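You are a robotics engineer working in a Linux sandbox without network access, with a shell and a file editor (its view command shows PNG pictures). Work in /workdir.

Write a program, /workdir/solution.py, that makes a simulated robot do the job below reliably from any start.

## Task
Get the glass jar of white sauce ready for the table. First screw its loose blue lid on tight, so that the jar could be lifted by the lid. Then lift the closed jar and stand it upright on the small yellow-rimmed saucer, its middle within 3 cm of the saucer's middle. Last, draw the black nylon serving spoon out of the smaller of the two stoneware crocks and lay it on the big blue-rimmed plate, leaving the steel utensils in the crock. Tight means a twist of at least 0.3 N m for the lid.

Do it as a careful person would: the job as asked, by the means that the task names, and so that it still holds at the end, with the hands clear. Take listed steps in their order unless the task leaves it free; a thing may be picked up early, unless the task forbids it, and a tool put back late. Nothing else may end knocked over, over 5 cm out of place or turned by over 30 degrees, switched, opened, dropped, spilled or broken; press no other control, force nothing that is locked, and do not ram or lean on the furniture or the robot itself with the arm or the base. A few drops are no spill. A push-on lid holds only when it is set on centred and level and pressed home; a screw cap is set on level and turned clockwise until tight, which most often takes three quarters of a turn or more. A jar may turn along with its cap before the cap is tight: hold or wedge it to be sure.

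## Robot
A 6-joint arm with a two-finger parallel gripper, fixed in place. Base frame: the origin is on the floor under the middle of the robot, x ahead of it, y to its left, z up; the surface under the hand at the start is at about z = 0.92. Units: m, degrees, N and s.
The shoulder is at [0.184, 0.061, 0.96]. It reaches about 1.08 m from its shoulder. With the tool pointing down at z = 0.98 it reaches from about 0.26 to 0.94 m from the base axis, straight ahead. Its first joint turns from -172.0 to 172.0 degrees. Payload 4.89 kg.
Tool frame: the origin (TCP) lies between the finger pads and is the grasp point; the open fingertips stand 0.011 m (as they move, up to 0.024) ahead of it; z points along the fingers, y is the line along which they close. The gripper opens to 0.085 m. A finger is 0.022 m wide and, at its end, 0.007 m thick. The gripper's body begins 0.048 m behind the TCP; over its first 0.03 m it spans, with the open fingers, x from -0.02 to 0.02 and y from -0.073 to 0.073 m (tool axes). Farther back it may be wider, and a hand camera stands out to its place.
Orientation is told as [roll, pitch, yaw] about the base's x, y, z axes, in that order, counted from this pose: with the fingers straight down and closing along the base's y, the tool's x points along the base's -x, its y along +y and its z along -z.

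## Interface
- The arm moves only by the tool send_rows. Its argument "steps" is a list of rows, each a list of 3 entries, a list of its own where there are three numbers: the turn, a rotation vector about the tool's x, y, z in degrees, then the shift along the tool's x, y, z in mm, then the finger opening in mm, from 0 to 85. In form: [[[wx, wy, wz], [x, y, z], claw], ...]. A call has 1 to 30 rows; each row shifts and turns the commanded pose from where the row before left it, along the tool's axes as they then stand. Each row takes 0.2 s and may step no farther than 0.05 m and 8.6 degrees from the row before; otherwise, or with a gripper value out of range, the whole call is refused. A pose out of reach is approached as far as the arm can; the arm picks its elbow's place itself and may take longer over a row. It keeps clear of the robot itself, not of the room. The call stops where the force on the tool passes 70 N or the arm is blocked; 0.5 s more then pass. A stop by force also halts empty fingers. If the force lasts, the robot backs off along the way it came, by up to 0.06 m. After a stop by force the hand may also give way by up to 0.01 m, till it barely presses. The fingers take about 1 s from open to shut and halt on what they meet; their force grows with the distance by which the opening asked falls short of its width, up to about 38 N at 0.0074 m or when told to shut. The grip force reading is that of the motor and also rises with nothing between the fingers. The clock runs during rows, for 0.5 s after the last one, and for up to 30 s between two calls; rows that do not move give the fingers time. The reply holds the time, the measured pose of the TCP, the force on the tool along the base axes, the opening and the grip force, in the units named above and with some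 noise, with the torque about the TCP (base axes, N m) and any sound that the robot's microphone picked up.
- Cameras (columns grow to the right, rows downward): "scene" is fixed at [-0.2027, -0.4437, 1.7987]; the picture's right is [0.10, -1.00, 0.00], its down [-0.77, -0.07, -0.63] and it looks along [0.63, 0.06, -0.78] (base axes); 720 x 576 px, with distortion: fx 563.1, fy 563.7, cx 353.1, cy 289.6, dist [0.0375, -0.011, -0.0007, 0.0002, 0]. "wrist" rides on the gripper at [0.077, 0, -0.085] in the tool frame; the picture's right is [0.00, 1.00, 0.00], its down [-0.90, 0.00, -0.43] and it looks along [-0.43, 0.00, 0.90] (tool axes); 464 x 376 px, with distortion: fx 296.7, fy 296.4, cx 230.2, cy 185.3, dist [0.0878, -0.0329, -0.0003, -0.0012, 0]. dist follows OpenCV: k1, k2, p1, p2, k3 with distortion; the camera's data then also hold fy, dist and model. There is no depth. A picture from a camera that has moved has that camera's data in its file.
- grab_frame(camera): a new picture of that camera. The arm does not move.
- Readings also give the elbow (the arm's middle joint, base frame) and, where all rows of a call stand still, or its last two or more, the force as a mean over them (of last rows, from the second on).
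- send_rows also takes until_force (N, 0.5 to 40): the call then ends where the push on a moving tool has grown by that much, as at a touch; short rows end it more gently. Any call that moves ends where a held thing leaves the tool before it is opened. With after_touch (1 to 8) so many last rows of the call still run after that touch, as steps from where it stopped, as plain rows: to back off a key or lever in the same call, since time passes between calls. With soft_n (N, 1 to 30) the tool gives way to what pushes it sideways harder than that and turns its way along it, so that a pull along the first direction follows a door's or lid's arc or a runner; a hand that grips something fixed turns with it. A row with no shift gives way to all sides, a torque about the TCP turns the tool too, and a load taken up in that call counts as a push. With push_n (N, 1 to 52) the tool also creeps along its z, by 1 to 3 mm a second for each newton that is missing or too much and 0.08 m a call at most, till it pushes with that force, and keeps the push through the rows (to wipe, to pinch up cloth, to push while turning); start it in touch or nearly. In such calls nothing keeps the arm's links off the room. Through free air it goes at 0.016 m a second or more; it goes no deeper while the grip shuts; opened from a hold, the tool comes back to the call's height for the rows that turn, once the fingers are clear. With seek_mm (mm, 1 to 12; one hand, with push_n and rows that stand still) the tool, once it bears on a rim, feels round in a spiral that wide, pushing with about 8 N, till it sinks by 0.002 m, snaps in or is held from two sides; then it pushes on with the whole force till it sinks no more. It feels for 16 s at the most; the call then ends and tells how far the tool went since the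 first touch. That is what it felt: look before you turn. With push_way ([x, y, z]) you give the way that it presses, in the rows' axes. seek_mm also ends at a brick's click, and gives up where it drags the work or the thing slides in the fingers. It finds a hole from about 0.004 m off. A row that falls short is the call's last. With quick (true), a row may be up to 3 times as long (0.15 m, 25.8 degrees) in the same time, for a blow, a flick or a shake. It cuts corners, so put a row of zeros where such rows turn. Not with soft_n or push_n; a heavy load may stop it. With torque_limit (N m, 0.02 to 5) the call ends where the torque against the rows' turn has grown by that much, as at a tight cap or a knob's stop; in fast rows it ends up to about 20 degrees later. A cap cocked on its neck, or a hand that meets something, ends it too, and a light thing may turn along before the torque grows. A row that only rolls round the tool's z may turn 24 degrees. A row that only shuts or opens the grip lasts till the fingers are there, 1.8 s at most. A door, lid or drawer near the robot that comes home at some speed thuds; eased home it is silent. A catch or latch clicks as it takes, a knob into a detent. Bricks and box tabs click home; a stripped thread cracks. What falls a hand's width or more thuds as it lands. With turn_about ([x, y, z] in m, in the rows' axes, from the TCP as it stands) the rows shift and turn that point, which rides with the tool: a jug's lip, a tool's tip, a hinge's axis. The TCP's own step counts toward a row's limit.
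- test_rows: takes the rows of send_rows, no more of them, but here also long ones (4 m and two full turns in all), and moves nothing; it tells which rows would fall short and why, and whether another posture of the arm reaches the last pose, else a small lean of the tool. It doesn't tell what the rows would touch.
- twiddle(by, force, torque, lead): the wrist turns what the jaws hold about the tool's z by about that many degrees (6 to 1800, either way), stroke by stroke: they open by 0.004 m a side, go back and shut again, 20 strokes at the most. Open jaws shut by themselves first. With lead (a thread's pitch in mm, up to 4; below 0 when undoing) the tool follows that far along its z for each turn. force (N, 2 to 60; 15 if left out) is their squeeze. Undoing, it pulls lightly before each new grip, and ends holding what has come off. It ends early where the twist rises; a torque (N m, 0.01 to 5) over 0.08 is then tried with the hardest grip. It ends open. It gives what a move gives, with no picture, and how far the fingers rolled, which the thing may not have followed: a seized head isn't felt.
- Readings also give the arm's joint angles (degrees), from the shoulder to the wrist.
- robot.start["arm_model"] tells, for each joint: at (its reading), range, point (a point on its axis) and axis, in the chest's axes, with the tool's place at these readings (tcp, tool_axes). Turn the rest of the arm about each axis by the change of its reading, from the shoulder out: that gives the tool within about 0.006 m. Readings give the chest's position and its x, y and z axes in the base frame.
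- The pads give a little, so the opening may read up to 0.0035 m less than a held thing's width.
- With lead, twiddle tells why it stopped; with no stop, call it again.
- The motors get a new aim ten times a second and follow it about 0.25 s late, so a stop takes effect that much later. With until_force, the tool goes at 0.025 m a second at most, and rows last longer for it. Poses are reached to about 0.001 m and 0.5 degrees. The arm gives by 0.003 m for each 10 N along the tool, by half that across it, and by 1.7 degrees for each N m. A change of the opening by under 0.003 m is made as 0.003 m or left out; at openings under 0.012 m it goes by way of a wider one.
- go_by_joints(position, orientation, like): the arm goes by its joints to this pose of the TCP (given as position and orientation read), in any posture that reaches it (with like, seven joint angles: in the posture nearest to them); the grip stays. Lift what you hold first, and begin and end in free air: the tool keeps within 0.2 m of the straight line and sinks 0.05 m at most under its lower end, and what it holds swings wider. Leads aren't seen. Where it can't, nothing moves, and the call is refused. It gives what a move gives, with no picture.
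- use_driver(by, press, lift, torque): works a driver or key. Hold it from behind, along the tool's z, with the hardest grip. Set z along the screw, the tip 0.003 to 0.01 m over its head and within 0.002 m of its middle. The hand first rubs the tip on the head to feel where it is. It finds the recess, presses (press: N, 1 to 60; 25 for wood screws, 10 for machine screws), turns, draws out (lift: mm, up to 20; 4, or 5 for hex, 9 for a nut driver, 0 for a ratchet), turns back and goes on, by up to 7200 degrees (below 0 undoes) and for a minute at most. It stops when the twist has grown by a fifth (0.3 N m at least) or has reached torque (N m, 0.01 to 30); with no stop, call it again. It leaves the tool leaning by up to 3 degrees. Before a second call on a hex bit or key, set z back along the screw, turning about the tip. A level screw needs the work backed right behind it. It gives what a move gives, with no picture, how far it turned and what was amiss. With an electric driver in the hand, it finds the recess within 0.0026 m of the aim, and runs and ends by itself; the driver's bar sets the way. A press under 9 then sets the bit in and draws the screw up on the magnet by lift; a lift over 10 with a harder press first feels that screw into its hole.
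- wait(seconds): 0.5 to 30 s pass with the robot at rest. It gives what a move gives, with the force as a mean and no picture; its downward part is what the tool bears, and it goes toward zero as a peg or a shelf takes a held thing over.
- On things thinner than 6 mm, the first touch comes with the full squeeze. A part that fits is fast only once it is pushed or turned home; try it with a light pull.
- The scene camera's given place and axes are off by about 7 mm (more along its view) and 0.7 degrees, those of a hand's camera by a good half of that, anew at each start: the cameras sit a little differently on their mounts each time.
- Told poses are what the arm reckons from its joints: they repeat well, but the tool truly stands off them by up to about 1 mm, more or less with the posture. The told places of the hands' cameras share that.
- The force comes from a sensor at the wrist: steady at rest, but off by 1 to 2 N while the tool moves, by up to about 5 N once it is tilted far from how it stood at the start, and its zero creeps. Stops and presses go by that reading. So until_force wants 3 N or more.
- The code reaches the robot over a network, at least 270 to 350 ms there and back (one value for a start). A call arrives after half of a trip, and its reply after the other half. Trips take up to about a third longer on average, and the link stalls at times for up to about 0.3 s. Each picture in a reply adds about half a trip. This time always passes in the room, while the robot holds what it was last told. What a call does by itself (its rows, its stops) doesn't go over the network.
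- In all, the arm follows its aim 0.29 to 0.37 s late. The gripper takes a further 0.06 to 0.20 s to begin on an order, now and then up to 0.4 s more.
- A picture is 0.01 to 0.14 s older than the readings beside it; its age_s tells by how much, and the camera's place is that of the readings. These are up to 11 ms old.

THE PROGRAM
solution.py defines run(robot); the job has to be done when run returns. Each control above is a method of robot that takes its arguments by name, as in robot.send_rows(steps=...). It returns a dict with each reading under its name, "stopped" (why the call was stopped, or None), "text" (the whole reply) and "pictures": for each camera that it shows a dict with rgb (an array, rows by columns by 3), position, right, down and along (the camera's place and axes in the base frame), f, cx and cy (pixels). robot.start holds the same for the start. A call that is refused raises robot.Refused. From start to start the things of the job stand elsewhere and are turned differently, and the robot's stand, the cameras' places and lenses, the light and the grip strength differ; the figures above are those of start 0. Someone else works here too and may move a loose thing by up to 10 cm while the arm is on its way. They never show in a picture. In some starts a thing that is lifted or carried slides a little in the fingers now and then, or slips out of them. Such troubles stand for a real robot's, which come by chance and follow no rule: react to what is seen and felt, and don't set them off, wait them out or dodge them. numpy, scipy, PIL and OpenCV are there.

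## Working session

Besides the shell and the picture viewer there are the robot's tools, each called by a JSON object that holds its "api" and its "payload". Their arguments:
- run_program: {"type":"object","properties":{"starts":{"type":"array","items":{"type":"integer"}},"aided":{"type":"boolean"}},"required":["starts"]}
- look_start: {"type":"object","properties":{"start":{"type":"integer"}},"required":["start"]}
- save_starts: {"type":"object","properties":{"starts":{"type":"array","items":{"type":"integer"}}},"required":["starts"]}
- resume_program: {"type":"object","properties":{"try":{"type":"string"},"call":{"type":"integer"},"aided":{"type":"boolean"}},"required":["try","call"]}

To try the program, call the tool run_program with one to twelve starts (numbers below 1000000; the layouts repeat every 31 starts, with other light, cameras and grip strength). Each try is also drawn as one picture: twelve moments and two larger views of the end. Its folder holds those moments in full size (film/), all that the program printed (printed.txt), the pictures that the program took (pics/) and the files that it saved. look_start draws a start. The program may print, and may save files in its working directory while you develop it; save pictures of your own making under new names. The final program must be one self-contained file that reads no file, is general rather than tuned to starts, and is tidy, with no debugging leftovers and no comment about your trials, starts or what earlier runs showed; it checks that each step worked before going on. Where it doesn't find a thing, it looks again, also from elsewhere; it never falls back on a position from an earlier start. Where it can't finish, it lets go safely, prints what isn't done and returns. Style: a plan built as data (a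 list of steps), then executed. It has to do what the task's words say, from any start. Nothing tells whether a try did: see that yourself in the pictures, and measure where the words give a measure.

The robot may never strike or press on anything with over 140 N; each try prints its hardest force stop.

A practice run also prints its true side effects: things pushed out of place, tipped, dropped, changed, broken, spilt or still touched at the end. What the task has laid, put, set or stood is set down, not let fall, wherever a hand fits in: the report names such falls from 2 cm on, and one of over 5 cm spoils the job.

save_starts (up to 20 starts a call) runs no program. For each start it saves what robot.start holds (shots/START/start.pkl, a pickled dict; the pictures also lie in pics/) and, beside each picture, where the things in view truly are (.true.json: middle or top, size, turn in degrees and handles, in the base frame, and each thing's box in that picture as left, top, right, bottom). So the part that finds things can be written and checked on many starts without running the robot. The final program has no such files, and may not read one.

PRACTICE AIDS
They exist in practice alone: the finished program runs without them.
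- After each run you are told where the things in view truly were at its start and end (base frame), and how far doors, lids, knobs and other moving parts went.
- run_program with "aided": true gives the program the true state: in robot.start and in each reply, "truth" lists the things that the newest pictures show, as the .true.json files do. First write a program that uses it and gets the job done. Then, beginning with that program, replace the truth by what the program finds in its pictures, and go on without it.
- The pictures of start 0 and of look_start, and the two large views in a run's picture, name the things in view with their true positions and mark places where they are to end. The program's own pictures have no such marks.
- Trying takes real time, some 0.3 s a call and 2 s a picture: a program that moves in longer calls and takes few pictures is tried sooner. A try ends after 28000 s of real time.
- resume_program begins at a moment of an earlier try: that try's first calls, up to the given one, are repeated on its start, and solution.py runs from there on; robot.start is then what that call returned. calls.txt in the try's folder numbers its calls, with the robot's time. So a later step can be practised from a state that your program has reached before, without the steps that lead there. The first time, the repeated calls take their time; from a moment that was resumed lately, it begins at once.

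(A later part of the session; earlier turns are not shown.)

```bash
cd /workdir && sed -n 1,420p src/c_job.py
```

```text
# ---------------------------------------------------------------- moving about the room

SPARE = 0.03                            # a way that keeps this clear of everything is good enough
SLIGHT_RISK = 0.3                       # a less handy way has to be safer by this much
NO_LOAD = np.zeros((0, 4))
YAWS = sorted(range(-160, 181, 20), key=abs)

# Sweeps of the counter: how far out, how sure a find has to be, and each picture's bearing and lean.
SWEEPS = [(0.62, 0.6, [(28, -7), (0, -7), (-28, -7), (-12, -28), (12, -28)]),
          (0.62, 0.55, [(56, -7), (14, 10), (-14, 10), (-56, -7)]),
          (0.75, 0.38, [(offset, -7) for offset in (-70, -42, -14, 14, 42, 70)])]


class Job:
    """What the steps share: the arm, the camera, where things were last seen and what is held."""

    def __init__(self, robot):
        self.arm = Arm(robot)
        self.camera = Camera(robot, self.arm)
        self.foot = self.arm.linkage.foot
        scene = robot.start["pictures"]["scene"]
        watched = scene["position"] + scene["along"] * (COUNTER_Z - scene["position"][2]) / scene["along"][2]
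        self.work_bearing = bearing(watched - self.foot)
        self.places, self.lost, self.crock_views = {}, set(), []
        self.held, self.load, self.taken_at = None, NO_LOAD, None
        self.spoon = None               # the spoon's pose in the tool frame, once it has been taken
        self.leeway = 0.0               # how much of the room that the utensils may take up is counted as free

    def side(self):
        """The bearing on which the hand's camera stands now."""
        return bearing(self.arm.aim.R[:, 0])

    def sides(self, near=None):
        """Bearings for the hand's camera, the handiest first."""
        first = self.side() if near is None else bearing(self.foot - near)
        return [first + offset for offset in YAWS]

    def wall(self):
        """A place on the wall behind the crocks, and the way out from it."""
        crock = self.places["crock"]
        out = unit(np.cross(UP, self.places["big crock"] - crock))
        out *= np.sign(out @ (self.foot - crock))
        return crock - WALL_GAP * out, out

    def room_gap(self, balls, ignore):
        """How near the balls come to the things in the room."""
        p, least = balls[:, :3], np.full(len(balls), np.inf)
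        for name, place in self.places.items():
            for part, radius, bottom, top in BULK.get(name, ()):
                if part not in ignore:
                    aside = np.hypot(*(p - place)[:, :2].T) - radius + self.leeway * (part == "utensils")
                    over = np.maximum(p[:, 2] - COUNTER_Z - top, COUNTER_Z + bottom - p[:, 2])
                    outside = np.hypot(np.maximum(aside, 0), np.maximum(over, 0))
                    least = np.minimum(least, outside + np.minimum(np.maximum(aside, over), 0))
        if "crock" in self.places and "big crock" in self.places:
            place, out = self.wall()
            before = (p - place) @ out
            least = np.minimum(least, np.minimum(before, np.maximum(before - MUGS_DEPTH, MUGS_Z - p[:, 2])))
        return np.min(least - balls[:, 3])

    def free_round(self, place):
        """How far the counter is bare round a place on it."""
        wall, out = self.wall()
        return min(self.room_gap(np.array([[*at(place, COUNTER_Z + 0.005), 0]]), ()),
                   COUNTER_DEPTH - (place - wall) @ out)

    def room(self, pose, joints, ignore):
        """The least gap that arm, hand and load keep at a pose; a joint near its end counts as a small gap."""
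        links, wrist = self.arm.linkage.balls(joints)
        carried = placed(self.load, pose)
        hand = placed(hand_balls(self.arm.opening / 1000), pose)
        to_links = cdist(carried[:, :3], links[:, :3]) - carried[:, 3:] - links[:, 3]
        to_counter = np.min(np.vstack([hand[6:], wrist]) @ [0, 0, 1, -1]) - COUNTER_Z
        return min(self.room_gap(np.vstack([hand, wrist, links, carried]), ignore), to_links.min(initial=np.inf),
                   3 * to_counter, SPARE * self.arm.linkage.play(joints) / 12)

    def risk(self, poses, joints, ignore, limit, least_room=0.0):
        """How much the poses eat into the spare room (counted up to the limit), and the joints at the last."""
        total = 0.0
        for pose in poses:
            joints = self.arm.linkage.inverse(pose, joints)
            room = -np.inf if joints is None else self.room(pose, joints, ignore)
            total += max(0.0, 1 - room / SPARE) ** 2
            if room < least_room or total >= limit:
                return np.inf, None
        return total, joints

    def routes(self, goal):
        """Ways to the goal: over the jar, high over the crocks, low under the robot's head, or direct.

        Where there is no room to turn the long spoon on the way, it goes over the goal first and turns there.
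        An arm that is hemmed in under the robot's head stretches out a little first.
        """
        start, slow = self.arm.aim, dict(step=0.02, swing=5.0) if self.held else {}
        vias = [(raised(start, z), raised(goal, z)) for z in (TRAVEL_Z, TRAVEL_Z + 0.04, HIGH_Z)]
        vias += [(at_height(start, TRAVEL_Z), at_height(goal, TRAVEL_Z)), (start, goal)]
        for first, second in vias[-1:] if self.held == "jar" else vias:
            for long_way in (False, True):
                yield (line(start, first, **slow) + line(first, second, long_way=long_way, around=self.foot, **slow)
                       + line(second, goal, **slow))
        if self.held == "spoon":
            for first, second in vias[:3]:
                yield polyline([start, first, Pose(second.p, first.R), second, goal], **slow)
        if not self.held:
            clear = shifted(start, 0.08 * heading(bearing(start.p - self.foot)))
            yield line(start, clear) + line(clear, goal, around=self.foot)

    def approach(self, options, ignore=(), ignore_there=()):
        """Go to the first pose of the safest option (each a list of poses to come); gives its number."""
        arm, best, choice = self.arm, np.inf, None
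        least_room = min(0.0, self.room(arm.aim, arm.joints, ignore) - 0.004)
        for number, poses in enumerate(options):
            work = polyline(poses)
            for route in self.routes(poses[0]):
                on_way, joints = self.risk(route, arm.joints, ignore, best, least_room)
                if joints is None:
                    continue
                there, joints = self.risk(work, joints, ignore + ignore_there, best)
                if joints is None:
                    break
                if on_way + there < best and arm.can_follow(route + work):
                    best, choice = on_way + there - SLIGHT_RISK, (number, route)
                if best <= there:
                    break
            if best <= 0:
                break
        if choice is None:
            raise NoWay("there is no clear way for the arm")
        arm.follow(choice[1])
        return choice[0]

    def rise(self):
        """Straight up to the travelling height, or as far as the arm reaches."""
        arm = self.arm
        for _ in range(2):
            way = line(arm.aim, raised(arm.aim, TRAVEL_Z), step=0.015)
            joints = [arm.linkage.inverse(pose, arm.joints) for pose in way]
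            if not arm.send([pose for pose, q in zip(way, joints) if q is not None and arm.linkage.play(q) > 6]):
                break

    def grip(self, name, widths, load):
        """Shut the fingers and check that they have met a thing of the right width."""
        self.arm.fingers(SHUT)
        if not widths[0] < self.arm.width < widths[1]:
            raise Setback(f"the fingers did not get hold of the {name}")
        self.held, self.load, self.taken_at = name, load, self.arm.pose

    def release(self, *openings):
        for opening in openings or (OPEN,):
            self.arm.fingers(opening)
        self.held, self.load = None, NO_LOAD

    # ------------------------------------------------------------ looking for things

    def survey(self, shapes, crocks_too=False):
        """Sweep the counter with the hand's camera, ever wider, until all these things are found."""
        views, missing = [], dict(shapes)
        for reach, needed, stands in SWEEPS:
            for offset, lean in stands:
                spot = self.foot + reach * heading(self.work_bearing + offset)
                with suppress(Setback):
                    self.approach([[camera_over(spot + 0.33 * heading(side), COUNTER_Z + 0.47, side, lean)]
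                                   for side in self.sides(spot)[:9]])
                    views.append(self.camera.look(self.load))
            if crocks_too and not self.note_crocks(views):
                continue
            crocks_too, crocks = False, [self.places["crock"], self.places["big crock"]]
            for name, shape in list(missing.items()):
                place = find_thing(shape, views, self.foot, self.wall(), crocks, needed)
                if place is not None:
                    self.places[name] = place
                    del missing[name]
            if not missing:
                return
        raise Setback("could not find the " + ("crocks" if crocks_too else ", the ".join(missing)))

    def note_crocks(self, views):
        found = find_crocks(views, self.foot)
        if found:
            self.places.update(found)
            self.crock_views = views
        return bool(found)

    def where(self, name, shape):
        if name in self.lost:
            self.survey({name: shape})
            self.lost.remove(name)
        return self.places[name]

    def sight(self, name, shape, stands, within=0.008, **planning):
        """Find a thing afresh from a stand over it; follow it, or look round, if it has been moved.

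        `stands` gives the options for looking at a place. The result is the last picture.
        """
        offsets = [0.09 * heading(self.side() + angle) for angle in (180, 0, 90, 270)]
        place = self.where(name, shape)
        for _ in range(8):
            self.approach(stands(place), **planning)
            view = self.camera.look(self.load)
            found = locate(shape, [view], self.places[name])
            if found is not None:
                self.places[name] = found
                if gap(found, place) < within:
                    return view
                place = found
            elif offsets:
                place = self.places[name] + offsets.pop(0)
            else:
                break
        self.lost.add(name)
        raise Setback(f"the {name} is not where it was")

    def sight_from_above(self, name, shape, within):
        def stands(place):
            return [[camera_over(place + short * heading(side), COUNTER_Z + 0.34, side, lean)]
                    for short, lean in ((0, 10), (0.12, -10), (0.22, -20)) for side in self.sides()]

        return self.sight(name, shape, stands, within)

    def confirm(self, name, shape):
        """A last look before the hand closes in: the thing has to be where it was. Gives picture and place."""
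        view = self.camera.look(self.load)
        found = locate(shape, [view], self.places[name])
        if found is None or gap(found, self.places[name]) > 0.009:
            raise Setback(f"the {name} has been moved")
        return view, found


# ---------------------------------------------------------------- the steps

LID_WIDTHS, HANDLE_WIDTHS = (0.054, 0.066), (0.0012, 0.02)
LID_LOAD = np.array([[0, 0, 0.01, 0.033]])
JAR_LOAD = beads(-0.01 * UP, -0.115 * UP, 5, 0.042)
SPOON_LOAD = np.vstack([beads([-0.02, 0, 0], [0.02, 0, 0], 2, 0.027),
                        beads([-0.05, 0, 0], [BOWL_HALF[0] - SPOON_LENGTH, 0, 0], 12, 0.012)])
# The lid has about a millimetre of play on the neck: where it meets the rim, it is tried along a spiral.
SEEKING = [0.00075 * np.sqrt(k) * heading(137.5 * k) for k in range(18)]
NUDGE, STROKES = 15, (13, 8, 4)         # the lid is turned by nudges, so many in one go as there is room for
MOST_TURNING = 580
JAR_LIFT = 0.038


def look_around(job):
    arm = job.arm
    job.release()
    if arm.linkage.inverse(arm.pose, arm.joints) is None or not 0 < arm.joints[3] < 180:
        way = job.work_bearing
        arm.change_posture(Pose(at(job.foot + 0.46 * heading(way), COUNTER_Z + 0.35), down(way + 180)),
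                           [way - 17] + WORK_POSTURE[1:])
    job.survey({"plate": PLATE, "saucer": SAUCER, "jar": JAR, "lid": LID}, crocks_too=True)


def calibrate_camera(job):
    """Look at the lid from all round, which shows how the camera sits on the hand."""
    views = [job.sight_from_above("lid", LID, within=0.03)]
    lid = job.places["lid"]
    for offset, z, lean, roll in ((110, 0.36, 22, 14), (-110, 0.31, 14, -14)):
        job.approach([[camera_over(lid, COUNTER_Z + z, side + offset, lean, roll)] for side in job.sides(lid)])
        views.append(job.camera.look())
    job.approach([[Pose(at(lid, COUNTER_Z + 0.05), down(side))] for side in job.sides(lid)])
    views.append(job.camera.look())
    job.places["lid"] = job.camera.calibrate(views, lid)
    job.note_crocks(job.crock_views)


def dishes_under_lid(job):
    return tuple(name for name in ("plate", "saucer")
                 if gap(job.places["lid"], job.places[name]) < BULK[name][0][1] + LID_RADIUS - 0.005)


def take_lid(job, leans=(0,)):
    """Take the lid from above, with the fingertips just clear of what it lies on."""
    arm, grasp_z = job.arm, COUNTER_Z + fingertips(2 * LID_RADIUS) + 0.002
    dishes = dishes_under_lid(job)

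    def stands(place):
        return [[Pose(at(place, z), down(side, lean)) for z in (COUNTER_Z + 0.06, grasp_z)]
                for lean in leans for side in job.sides(place)]

    arm.fingers(76)
    job.sight("lid", LID, stands, within=0.01, ignore=dishes)
    arm.go(Pose(at(job.places["lid"], COUNTER_Z + 0.05), arm.aim.R))
    if arm.feel((grasp_z - arm.aim.p[2]) * UP, force=5):
        if arm.pose.p[2] > grasp_z + (0.025 if dishes else 0.004):
            raise Setback("the fingers came down on something")
        arm.go(shifted(arm.pose, 0.005 * UP))
    job.grip("lid", LID_WIDTHS, LID_LOAD)


def barest_spot(job):
    """Where the counter is barest, among the things of the job and well out from the wall."""
    wall, out = job.wall()
    spots = grid(np.mean([job.places[name] for name in ("plate", "saucer", "jar")], 0), 0.22, 0.02)
    return max(spots[(spots - wall) @ out > 0.33], key=job.free_round)


def set_lid_aside(job):
    arm, spot = job.arm, barest_spot(job)
    job.approach([[Pose(at(spot, COUNTER_Z + 0.06), turn(UP, yaw) @ arm.aim.R)] for yaw in YAWS])
    arm.feel(-0.05 * UP, force=4)
    job.release(76)
    job.places["lid"] = spot
    job.rise()


def move_lid_into_open(job):
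    arm, stand = job.arm, job.arm.aim
    take_lid(job, leans=(0, -15, -30, -45))
    arm.go(at_height(arm.aim, COUNTER_Z + 0.065), step=0.015)
    with suppress(NoWay):
        job.approach([[stand]], ignore=dishes_under_lid(job))
    set_lid_aside(job)


def lid_lies_open(job):
    """Touch the middle of the lid with the shut fingers: they go deeper if its hollow side is up."""
    arm, lid, top = job.arm, job.places["lid"], COUNTER_Z + LID_HEIGHT + fingertips(0)
    arm.fingers(4)
    job.approach([[Pose(at(lid, z), down(side)) for z in (top + 0.015, top - 0.007)] for side in job.sides(lid)])
    met = arm.feel(-0.022 * UP, force=3, step=0.002)
    arm.go(at_height(arm.aim, top + 0.02))
    job.release()
    if not met:
        job.confirm("lid", LID)
    return not met


def turn_lid_over(job):
    """Tip the lid onto its edge, then drag that edge over the counter so that it swivels on in the fingers."""
    arm, hold = job.arm, np.array([0.007, 0, 0.014])

    def tipping(side, last_lean):
        way = [(0, 0.009, -40), (0, 0.05, -40), (0.02, 0.05, last_lean), (0.02, 0.03, last_lean),
               (0.005, 0.025, last_lean), (-0.02, 0.02, last_lean)]
        return [Pose(at(job.places["lid"] + ahead * heading(side), COUNTER_Z + z) - down(side, lean) @ hold,
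                     down(side, lean)) for ahead, z, lean in way]

    plans = [tipping(side, lean) for lean in (65, 55) for side in job.sides()]
    poses = plans[job.approach([[shifted(plan[0], 0.05 * UP)] + plan for plan in plans])]
    job.confirm("lid", LID)
    arm.go(poses[0], step=0.008)
    job.grip("lid", LID_WIDTHS, LID_LOAD)
    arm.follow(polyline(poses, step=0.006, swing=6))
    job.release(72)
    job.rise()


def have_lid_top_up(job):
    """A lid that has fallen may lie on a dish, in a tight corner, or on its top."""
    for _ in range(6):
        job.sight_from_above("lid", LID, within=0.03)
        with suppress(NoWay):
            if not dishes_under_lid(job):
                if not lid_lies_open(job):
                    return
                if job.free_round(job.places["lid"]) > LID_RADIUS + 0.05:
                    turn_lid_over(job)
                    continue
        move_lid_into_open(job)
    raise Setback("the lid does not lie top up on the counter")


def pick_up_lid(job):
    try:
        take_lid(job)
    except NoWay:
        move_lid_into_open(job)
        raise
    job.rise()


def set_lid_on_jar(job):
    """First touch the jar's rim off centre: the lid is seated once it goes well deeper than that."""
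    arm, rim_z = job.arm, COUNTER_Z + LID_PERCHED_HEIGHT

    def stands(place):
        return [[camera_over(place + short * heading(side), COUNTER_Z + 0.33, side, lean),
                 Pose(at(place, rim_z + 0.027), down(side)), Pose(at(place, rim_z - 0.008), down(side))]
                for short, lean in ((0, 10), (0.05, -10)) for side in job.sides()]

    def held_at(view, depth=None):
        found = lid_in_hand(view, depth)
        if found is None:
            raise Setback("the lid does not show between the fingers", resume=have_lid_top_up)
        if found[2] < -0.008:
            raise Setback("the lid has slid far up the fingers", resume=have_lid_top_up)
        return found

    def over_jar(height):
        R = down(job.side())
        return Pose(at(job.places["jar"] - R @ hold, rim_z + height), R)

    def touch(height, aside):
        arm.follow(polyline([arm.aim, raised(arm.aim, rim_z + height), shifted(over_jar(height), aside)], step=0.01))
        if not arm.feel((hold[2] - 0.015 - height) * UP, force=4, step=0.002):
            raise Setback("the lid did not meet the jar")
        return arm.pose.p[2] - rim_z

    job.sight("jar", JAR, stands, within=0.02, ignore=("jar",))
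    hold = held_at(job.sight("jar", JAR_MOUTH, stands, within=0.004, ignore=("jar",)))
    arm.go(over_jar(0.034), step=0.02)
    job.confirm("jar", JAR)
    met = touch(0.022, 0.005 * arm.aim.R[:, 1])
    # The touch tells how deep the lid is held, unless it is held so high that a fingertip met the rim.
    by_fingertip = met < fingertips(2 * LID_RADIUS) - LID_HEIGHT + 0.0015
    hold = held_at(job.camera.look(), depth=None if by_fingertip else met)
    if not any(touch(met + 0.004, aside) < min(met, hold[2]) - 0.005 for aside in SEEKING):
        raise Setback("the lid does not go over the jar's neck", resume=have_lid_top_up)
    if gap(held_at(job.camera.look(), depth=hold[2]), hold) > 0.0028:
        raise Setback("the lid has slid in the fingers")
    job.release()
    job.places["lid"] = job.places["jar"]
    job.rise()


def sight_loose_lid(job):
    """Look for the lid on the jar, if need be all over the counter; failing that, for the jar without it."""
    for _ in range(2):
```

```bash
cd /workdir && sed -n 420,790p src/c_job.py
```

```text
    for _ in range(2):
        with suppress(Setback):
            return job.sight_from_above("jar", LID_ON_JAR, within=0.006)
    job.sight_from_above("jar", JAR, within=0.02)
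    raise Setback("the lid is not on the jar", resume=have_lid_top_up)


def reach_round_lid(job, options):
    """Bring the open hand over the lid on the jar, ready for the best of the options; gives its poses."""
    jar, above = job.places["jar"], COUNTER_Z + LID_RESTING_HEIGHT + 0.03
    poses = options[job.approach([[at_height(plan[0], above)] + plan for plan in options], ignore=("jar", "saucer"))]
    seen = job.confirm("jar", LID_ON_JAR)[1]
    if gap(seen, jar) > 0.0025:
        job.places["jar"] = seen
        job.arm.go(shifted(job.arm.aim, seen - jar))
    return poses


def lift_by_lid(job, grasp_z):
    """Grip the lid on the jar and lift it; the weight tells whether the jar has come along."""
    arm = job.arm
    empty = arm.burden()
    if arm.feel((grasp_z - arm.aim.p[2]) * UP, force=6):
        raise Setback("the fingers came down on the lid")
    job.grip("jar", LID_WIDTHS, placed(JAR_LOAD, Pose(np.zeros(3), arm.aim.R.T)))
    arm.go(shifted(arm.aim, JAR_LIFT * UP), step=0.008)
    if arm.burden() - empty < 3:
        job.held, job.load = "lid", LID_LOAD
    return job.held == "jar"


def take_lid_off(job):
    sight_loose_lid(job)
    grasp = at(job.places["jar"], COUNTER_Z + LID_RESTING_HEIGHT + 0.007)
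    reach_round_lid(job, [[Pose(grasp, down(side))] for side in job.sides(grasp)])
    if lift_by_lid(job, grasp[2]):
        raise Setback("the lid is stuck askew on the jar")
    set_lid_aside(job)


def screw_lid_tight(job):
    """Bear on the lid with the palm, which pins the jar to the counter, and turn until it is tight."""
    arm, turned = job.arm, 0
    palm_z = COUNTER_Z + CLOSED_JAR_HEIGHT - PALM

    def strokes(jar):
        plans = [[Pose(at(jar, palm_z), down(side - nudge * NUDGE)) for nudge in range(nudges + 1)]
                 for nudges in STROKES for side in job.sides(jar)]
        return [plan + [raised(plan[-1], TRAVEL_Z)] for plan in plans]

    while turned < MOST_TURNING:
        sight_loose_lid(job)
        nudges = len(reach_round_lid(job, strokes(job.places["jar"]))) - 2
        if not arm.feel((palm_z - 0.008 - arm.aim.p[2]) * UP, force=5) or arm.pose.p[2] > palm_z + 0.02:
            raise Setback("the palm did not come to lie on the lid")
        rest, twists = arm.twist, [0.0]
        askew = arm.pose.p[2] > palm_z + 0.006 or arm.press(PALM_PUSH)
        while not askew and len(twists) <= nudges and min(twists[-2:]) < TIGHT:
            askew = arm.press(PALM_PUSH, NUDGE, rows=3)
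            twists.append(arm.twist - rest)
        arm.press(2)
        job.rise()
        if askew:
            take_lid_off(job)
            raise Setback("the lid sat askew", resume=have_lid_top_up)
        if min(twists[-2:]) >= TIGHT:
            return
        turned += nudges * NUDGE
    raise Setback(f"the lid takes no more than {max(twists):.2f} N m")


def over_saucer(job, hand, place, yaw=0):
    """The hand's pose once it has been swung round the robot's foot to that place."""
    sweep = bearing(place - job.foot) - bearing(hand.p - job.foot)
    return Pose(at(place, hand.p[2]), turn(UP, sweep + yaw) @ hand.R)


def lift_jar(job):
    job.sight_from_above("saucer", SAUCER, within=0.03)
    job.sight_from_above("jar", LID_ON_JAR, within=0.006)
    grasp = at(job.places["jar"], COUNTER_Z + CLOSED_JAR_HEIGHT - 0.004)
    lifts = [Pose(grasp + JAR_LIFT * UP, down(side, lean)) for lean in (0, -15, -30) for side in job.sides(grasp)]
    reach_round_lid(job, [[Pose(grasp, lift.R), lift, over_saucer(job, lift, job.places["saucer"])] for lift in lifts])
    if not lift_by_lid(job, grasp[2]):
        set_lid_aside(job)
        raise Setback("the lid came off the jar", resume=have_lid_top_up)


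def stand_jar_on_saucer(job):
    arm = job.arm
    job.sight("saucer", SAUCER, lambda place: [[over_saucer(job, arm.aim, place, yaw)] for yaw in YAWS],
              within=0.005, ignore=("jar", "saucer"))
    if not arm.feel(-(JAR_LIFT + 0.005) * UP, force=5, step=0.002):
        raise Setback("the jar did not meet the saucer")
    job.release()
    job.places["jar"] = at(arm.pose.p, 0)
    job.rise()


def check_jar(job):
    view = job.sight_from_above("jar", LID_ON_JAR, within=0.02)
    saucer = locate(SAUCER, [view], job.places["saucer"])
    if saucer is None or gap(saucer, job.places["jar"]) > 0.014:
        raise Setback("the jar is not in the middle of the saucer", resume=lift_jar)
    job.places["saucer"] = saucer


def spoon_grasp(spoon, roll):
    """The hand's pose on the spoon's neck, leaning back towards the bowl; rolled by 0 or 180, on its flat sides."""
    axis, width, _ = (spoon.R @ turn([1, 0, 0], roll)).T
    R = tool_axes(np.cos(np.radians(35)) * width - np.sin(np.radians(35)) * axis, -axis)
    return Pose(spoon.p - (NECK + 0.01 * abs(heading(roll)[1])) * axis - 0.010 * R[:, 2], R)


def drawing(spoon, hand):
    """Poses that ease the spoon off the crock's rim and draw it up along itself, leaning it towards the hand."""
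    axis, off_rim, _ = basis(spoon.R[:, 0], UP).T
    to_rim = (spoon.p[2] - COUNTER_Z - SMALL_CROCK_HEIGHT) / axis[2]
    rim, inside = spoon.p - to_rim * axis, SPOON_LENGTH - BOWL_HALF[0] - to_rim
    pivot = np.cross(hand.R[:, 2], axis)
    return [hand] + [swung(shifted(hand, share * (inside + 0.035) * axis + 0.007 * off_rim), rim, turn(pivot, lean))
                     for share, lean in ((0.08, 0), (0.25, 0), (0.5, 6), (0.75, 14), (1, 22))]


def hold_spoon(job, in_hand):
    job.grip("spoon", HANDLE_WIDTHS, placed(SPOON_LOAD, in_hand))
    job.spoon = in_hand


def look_into_crock(job):
    """Pictures of the small crock's utensils from the open side, and the black spoon among them."""
    crock, out = job.places["crock"], job.wall()[1]
    away = np.sign(np.cross(out, crock - job.places["big crock"])[2])
    target, views = at(crock, COUNTER_Z + 0.265), []
    for angles in ((5, 30, 55), (-20, 70), (18, 42)):
        for angle in angles:
            way = heading(bearing(out) + away * angle)
            with suppress(Setback):
                job.approach([[camera_facing(target + far * way + 0.075 * UP, target)] for far in (0.32, 0.37)])
                views.append(job.camera.look())
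        spoon = find_spoon(views, crock) if len(views) > 1 else None
        if spoon is not None:
            return views, spoon
        if job.spoon is not None:
            raise Setback("the spoon is no longer in the crock", resume=pick_up_fallen_spoon)
    job.survey({}, crocks_too=True)
    raise Setback("could not see the black spoon in the crock")


def reach_for_spoon(job, spoon):
    """Bring the hand before the spoon, if it can be from the room and along its flat sides; gives the roll.

    A spoon that has fallen back may lean next to another utensil: the hand then keeps to the way it came before.
    """
    def nearest(rolls, way):
        return sorted(rolls, key=lambda roll: -spoon_grasp(spoon, roll).R[:, 2] @ way)

    if job.spoon is None:
        choices = [nearest(rolls, -job.wall()[1]) for rolls in ((0, 180), range(30, 360, 30))]
    else:
        choices = [[roll] for roll in nearest(range(0, 360, 15), job.taken_at.R[:, 2])[:5]]
    for rolls in choices:
        grasps = [spoon_grasp(spoon, roll) for roll in rolls]
        with suppress(Setback):
            return rolls[job.approach([[backed(grasp, 0.17)] + drawing(spoon, grasp) for grasp in grasps],
                                      ignore_there=("utensils", "crock"))]
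    raise Setback("the hand cannot get at the spoon")


def close_in(arm, *poses):
    if arm.send(polyline([arm.aim, *poses], step=0.005, swing=3), until_force=5):
        raise Setback("the fingers met something on the way to the spoon")


def grip_spoon(job):
    arm = job.arm
    views, spoon = look_into_crock(job)
    arm.fingers(40)
    roll = reach_for_spoon(job, spoon)
    close_in(arm, backed(spoon_grasp(spoon, roll), 0.09))
    views.append(job.camera.look())
    spoon = refit_spoon(views, spoon)[1]
    if spoon_likeness(views[-1:], spoon.p[None], spoon.R[None], band=3.0)[0] < 0.3:
        raise Setback("the spoon does not stand between the fingers")
    grasp = spoon_grasp(spoon, roll)
    close_in(arm, backed(grasp, 0.05), grasp)
    hold_spoon(job, seen_from(grasp, spoon))


def draw_spoon(job):
    arm, hand = job.arm, job.taken_at
    poses = drawing(Pose(hand.p + hand.R @ job.spoon.p, hand.R @ job.spoon.R), hand)
    arm.follow(polyline([arm.aim] + poses[1:], step=0.012))
    arm.go(shifted(arm.aim, 0.15 * job.wall()[1]), step=0.02)
    if arm.width < HANDLE_WIDTHS[0]:
        raise Setback("the spoon is no longer in the fingers")


def look_on_plate(job):
    view = job.sight_from_above("plate", PLATE, within=0.02)
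    return find_spoon_on_plate(view, job.places["plate"])


def look_on_counter(job, near, height):
    job.approach([[camera_over(near + short * heading(side), COUNTER_Z + height, side, lean)]
                  for short, lean in ((0.13, 0), (0.25, -10)) for side in job.sides()])
    return find_spoon_on_counter(job.camera.look(), near, job.wall())


def along_spoon(spoon, from_bowl=SPOON_MIDDLE):
    """The place on the counter under the spoon's handle, so far from the middle of its bowl."""
    return at(spoon.p - from_bowl * spoon.R[:, 0], 0)


def search_counter(job):
    """Look over the counter before the crocks and round the plate, and more closely at each likely spot."""
    crock, plate = job.places["crock"], job.places["plate"]
    before, along = crock + 0.2 * job.wall()[1], 0.2 * unit(job.places["big crock"] - crock)
    finds = [(0.0, None)]
    for near in (before, plate, before - along, before + along, before - 2 * along, plate - along):
        with suppress(Setback):
            finds.append(look_on_counter(job, along_spoon(look_on_counter(job, near, 0.46)[1]), 0.39))
        if finds[-1][0] > LYING_SURE:
            break
    score, spoon = max(finds, key=lambda find: find[0])
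    if score < LYING_LIKELY:
        raise Setback("could not find the spoon", resume=grip_spoon)
    return spoon


def edge_grasp(spoon, from_bowl, end, lean):
    """The hand's pose on the handle of a lying spoon, with the fingertips' lower corners just over the counter."""
    R = down(bearing(end * spoon.R[:, 0]), lean)
    tips = at(along_spoon(spoon, from_bowl), COUNTER_Z + 0.001 + FINGER_HALF * abs(heading(lean)[1]))
    return Pose(tips - fingertips(0) * R[:, 2], R)


def pick_up_fallen_spoon(job):
    """A spoon that has slipped out of the fingers lies flat somewhere: take it from above, by its edges."""
    if job.held:
        return
    job.release()
    arm, spoon = job.arm, look_on_plate(job) or search_counter(job)
    arm.fingers(36)
    grasps = [edge_grasp(spoon, from_bowl, end, lean)
              for lean in (0, 20, -20, 35) for from_bowl in (0.1, 0.07, 0.14, 0.2, 0.26) for end in (1, -1)]
    on_plate = gap(along_spoon(spoon, 0.1), job.places["plate"]) < BULK["plate"][0][1]
    job.approach([[shifted(grasp, 0.05 * UP), grasp] for grasp in grasps], ignore=("plate",) * on_plate)
    if arm.feel(-0.056 * UP, force=4):
        arm.go(shifted(arm.pose, 0.003 * UP))
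    hold_spoon(job, seen_from(arm.pose, raised(spoon, arm.pose.p[2] - 0.02)))
    arm.go(shifted(arm.aim, 0.06 * UP), step=0.015)


def laying(job, plate, R):
    """The hand's pose, with these axes, that has the spoon's neck just past the plate's middle."""
    axis = job.spoon.R[:, 0]
    neck = at(plate + 0.042 * R @ axis, COUNTER_Z + PLATE_FLOOR + 0.02)
    return Pose(neck - R @ (job.spoon.p - NECK * axis), R)


def lay_spoon_on_plate(job):
    """A spoon that is held by its flat sides is laid aslant, so that it settles as the fingers open."""
    arm = job.arm
    outward = bearing(job.where("plate", PLATE) - job.foot)
    axes = [basis(heading(outward + offset) + 0.05 * UP, -UP) @ turn([1, 0, 0], roll) @ basis(job.spoon.R[:, 0], UP).T
            for offset in YAWS for roll in ((25, -25) if arm.width < 1.5 * SHAFT_HALF else (0,))]

    def stands(place):
        """From over the plate, wherever along its handle the spoon is held."""
        lays = [laying(job, place, R) for R in axes]
        return [[Pose(at(place + min(1, 0.06 / gap(lay.p, place)) * (lay.p - place), lay.p[2] + 0.12), lay.R),
                 shifted(lay, 0.08 * UP), lay, backed(lay, 0.08)] for lay in lays]

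    job.sight("plate", PLATE, stands, within=0.012, ignore=("plate",))
    arm.go(shifted(laying(job, job.places["plate"], arm.aim.R), 0.08 * UP), step=0.01)
    if not arm.feel(-0.09 * UP, force=3):
        raise Setback("the spoon did not meet the plate")
    job.release(14, 22, 32)
    arm.go(backed(arm.aim, 0.06), step=0.006)
    job.rise()
    job.release()


def check_spoon(job):
    spoon = look_on_plate(job)
    if spoon is None or gap(along_spoon(spoon), job.places["plate"]) > 0.08:
        raise Setback("the spoon does not lie on the plate", resume=pick_up_fallen_spoon)


# ---------------------------------------------------------------- the plan

# A step that needs something in the hand names the step that fetches it.
Step = namedtuple("Step", "task action fetch", defaults=[None])

PLAN = [
    Step("find the things", look_around),
    Step("calibrate the hand's camera", calibrate_camera),
    Step("have the lid lie top up", have_lid_top_up),
    Step("pick up the lid", pick_up_lid, fetch=have_lid_top_up),
    Step("set the lid on the jar", set_lid_on_jar, fetch=have_lid_top_up),
    Step("screw the lid tight", screw_lid_tight),
    Step("lift the jar", lift_jar),
    Step("stand the jar on the saucer", stand_jar_on_saucer, fetch=lift_jar),
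    Step("check the jar on the saucer", check_jar),
    Step("take hold of the black spoon", grip_spoon),
    Step("draw the spoon out of the crock", draw_spoon, fetch=grip_spoon),
    Step("have the spoon in the hand", pick_up_fallen_spoon),
    Step("lay the spoon on the plate", lay_spoon_on_plate, fetch=pick_up_fallen_spoon),
    Step("check the spoon on the plate", check_spoon),
]
TRIES = 4
LEEWAY = 0.02                           # where there is no way, each new try passes this much nearer to the utensils


def put_down(job):
    """Set what is held down where it was taken (the spoon: straight down), and let go."""
    arm = job.arm
    if job.held != "spoon":
        with suppress(Setback):
            job.approach([[shifted(job.taken_at, JAR_LIFT * UP)]], ignore=("jar", "saucer") * (job.held == "jar"))
    with suppress(Setback):
        arm.feel((COUNTER_Z - arm.aim.p[2]) * UP, force=5)
    job.release()


def recover(job, let_go):
    """After a setback: notice an empty hand, let go if need be, and get clear of the work."""
    arm = job.arm
    if job.held:
        arm.fingers(SHUT)
        if arm.width < (HANDLE_WIDTHS if job.held == "spoon" else LID_WIDTHS)[0]:
            job.places[job.held] = at(arm.pose.p, 0)
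            job.held, job.load = None, NO_LOAD
        elif let_go or job.held == "jar":
            put_down(job)
    if not job.held:
        upright = arm.aim.R[2, 2] < -0.9
        job.release(OPEN if upright else max(arm.opening, 40))
        if not upright:
            arm.send(line(arm.aim, backed(arm.aim, 0.1), step=0.02))
    job.rise()


def run(robot):
    job, setbacks, number = Job(robot), Counter(), 0
    actions = [step.action for step in PLAN]
    troubles = (Setback, robot.Refused, ValueError)     # the last: a fit to a picture that breaks down
    while number < len(PLAN):
        step = PLAN[number]
        try:
            step.action(job)
            number, job.leeway = number + 1, 0.0
        except troubles as setback:
            print(f"{step.task}: {setback}")
            setbacks[step] += 1
            job.leeway += LEEWAY * isinstance(setback, NoWay)
            giving_up = setbacks[step] >= TRIES
            number = actions.index(getattr(setback, "resume", None) or step.action)
            fetch = PLAN[number].fetch
            try:
                recover(job, let_go=giving_up or not fetch)
            except troubles as trouble:
                print(f"getting clear: {trouble}")
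            if fetch and not job.held:
                number = actions.index(fetch)
            if giving_up:
                print("Not done: " + "; ".join(step.task for step in PLAN[number:]) + ".")
                return
    print("Done: the closed jar stands on the saucer and the black spoon lies on the plate.")
```

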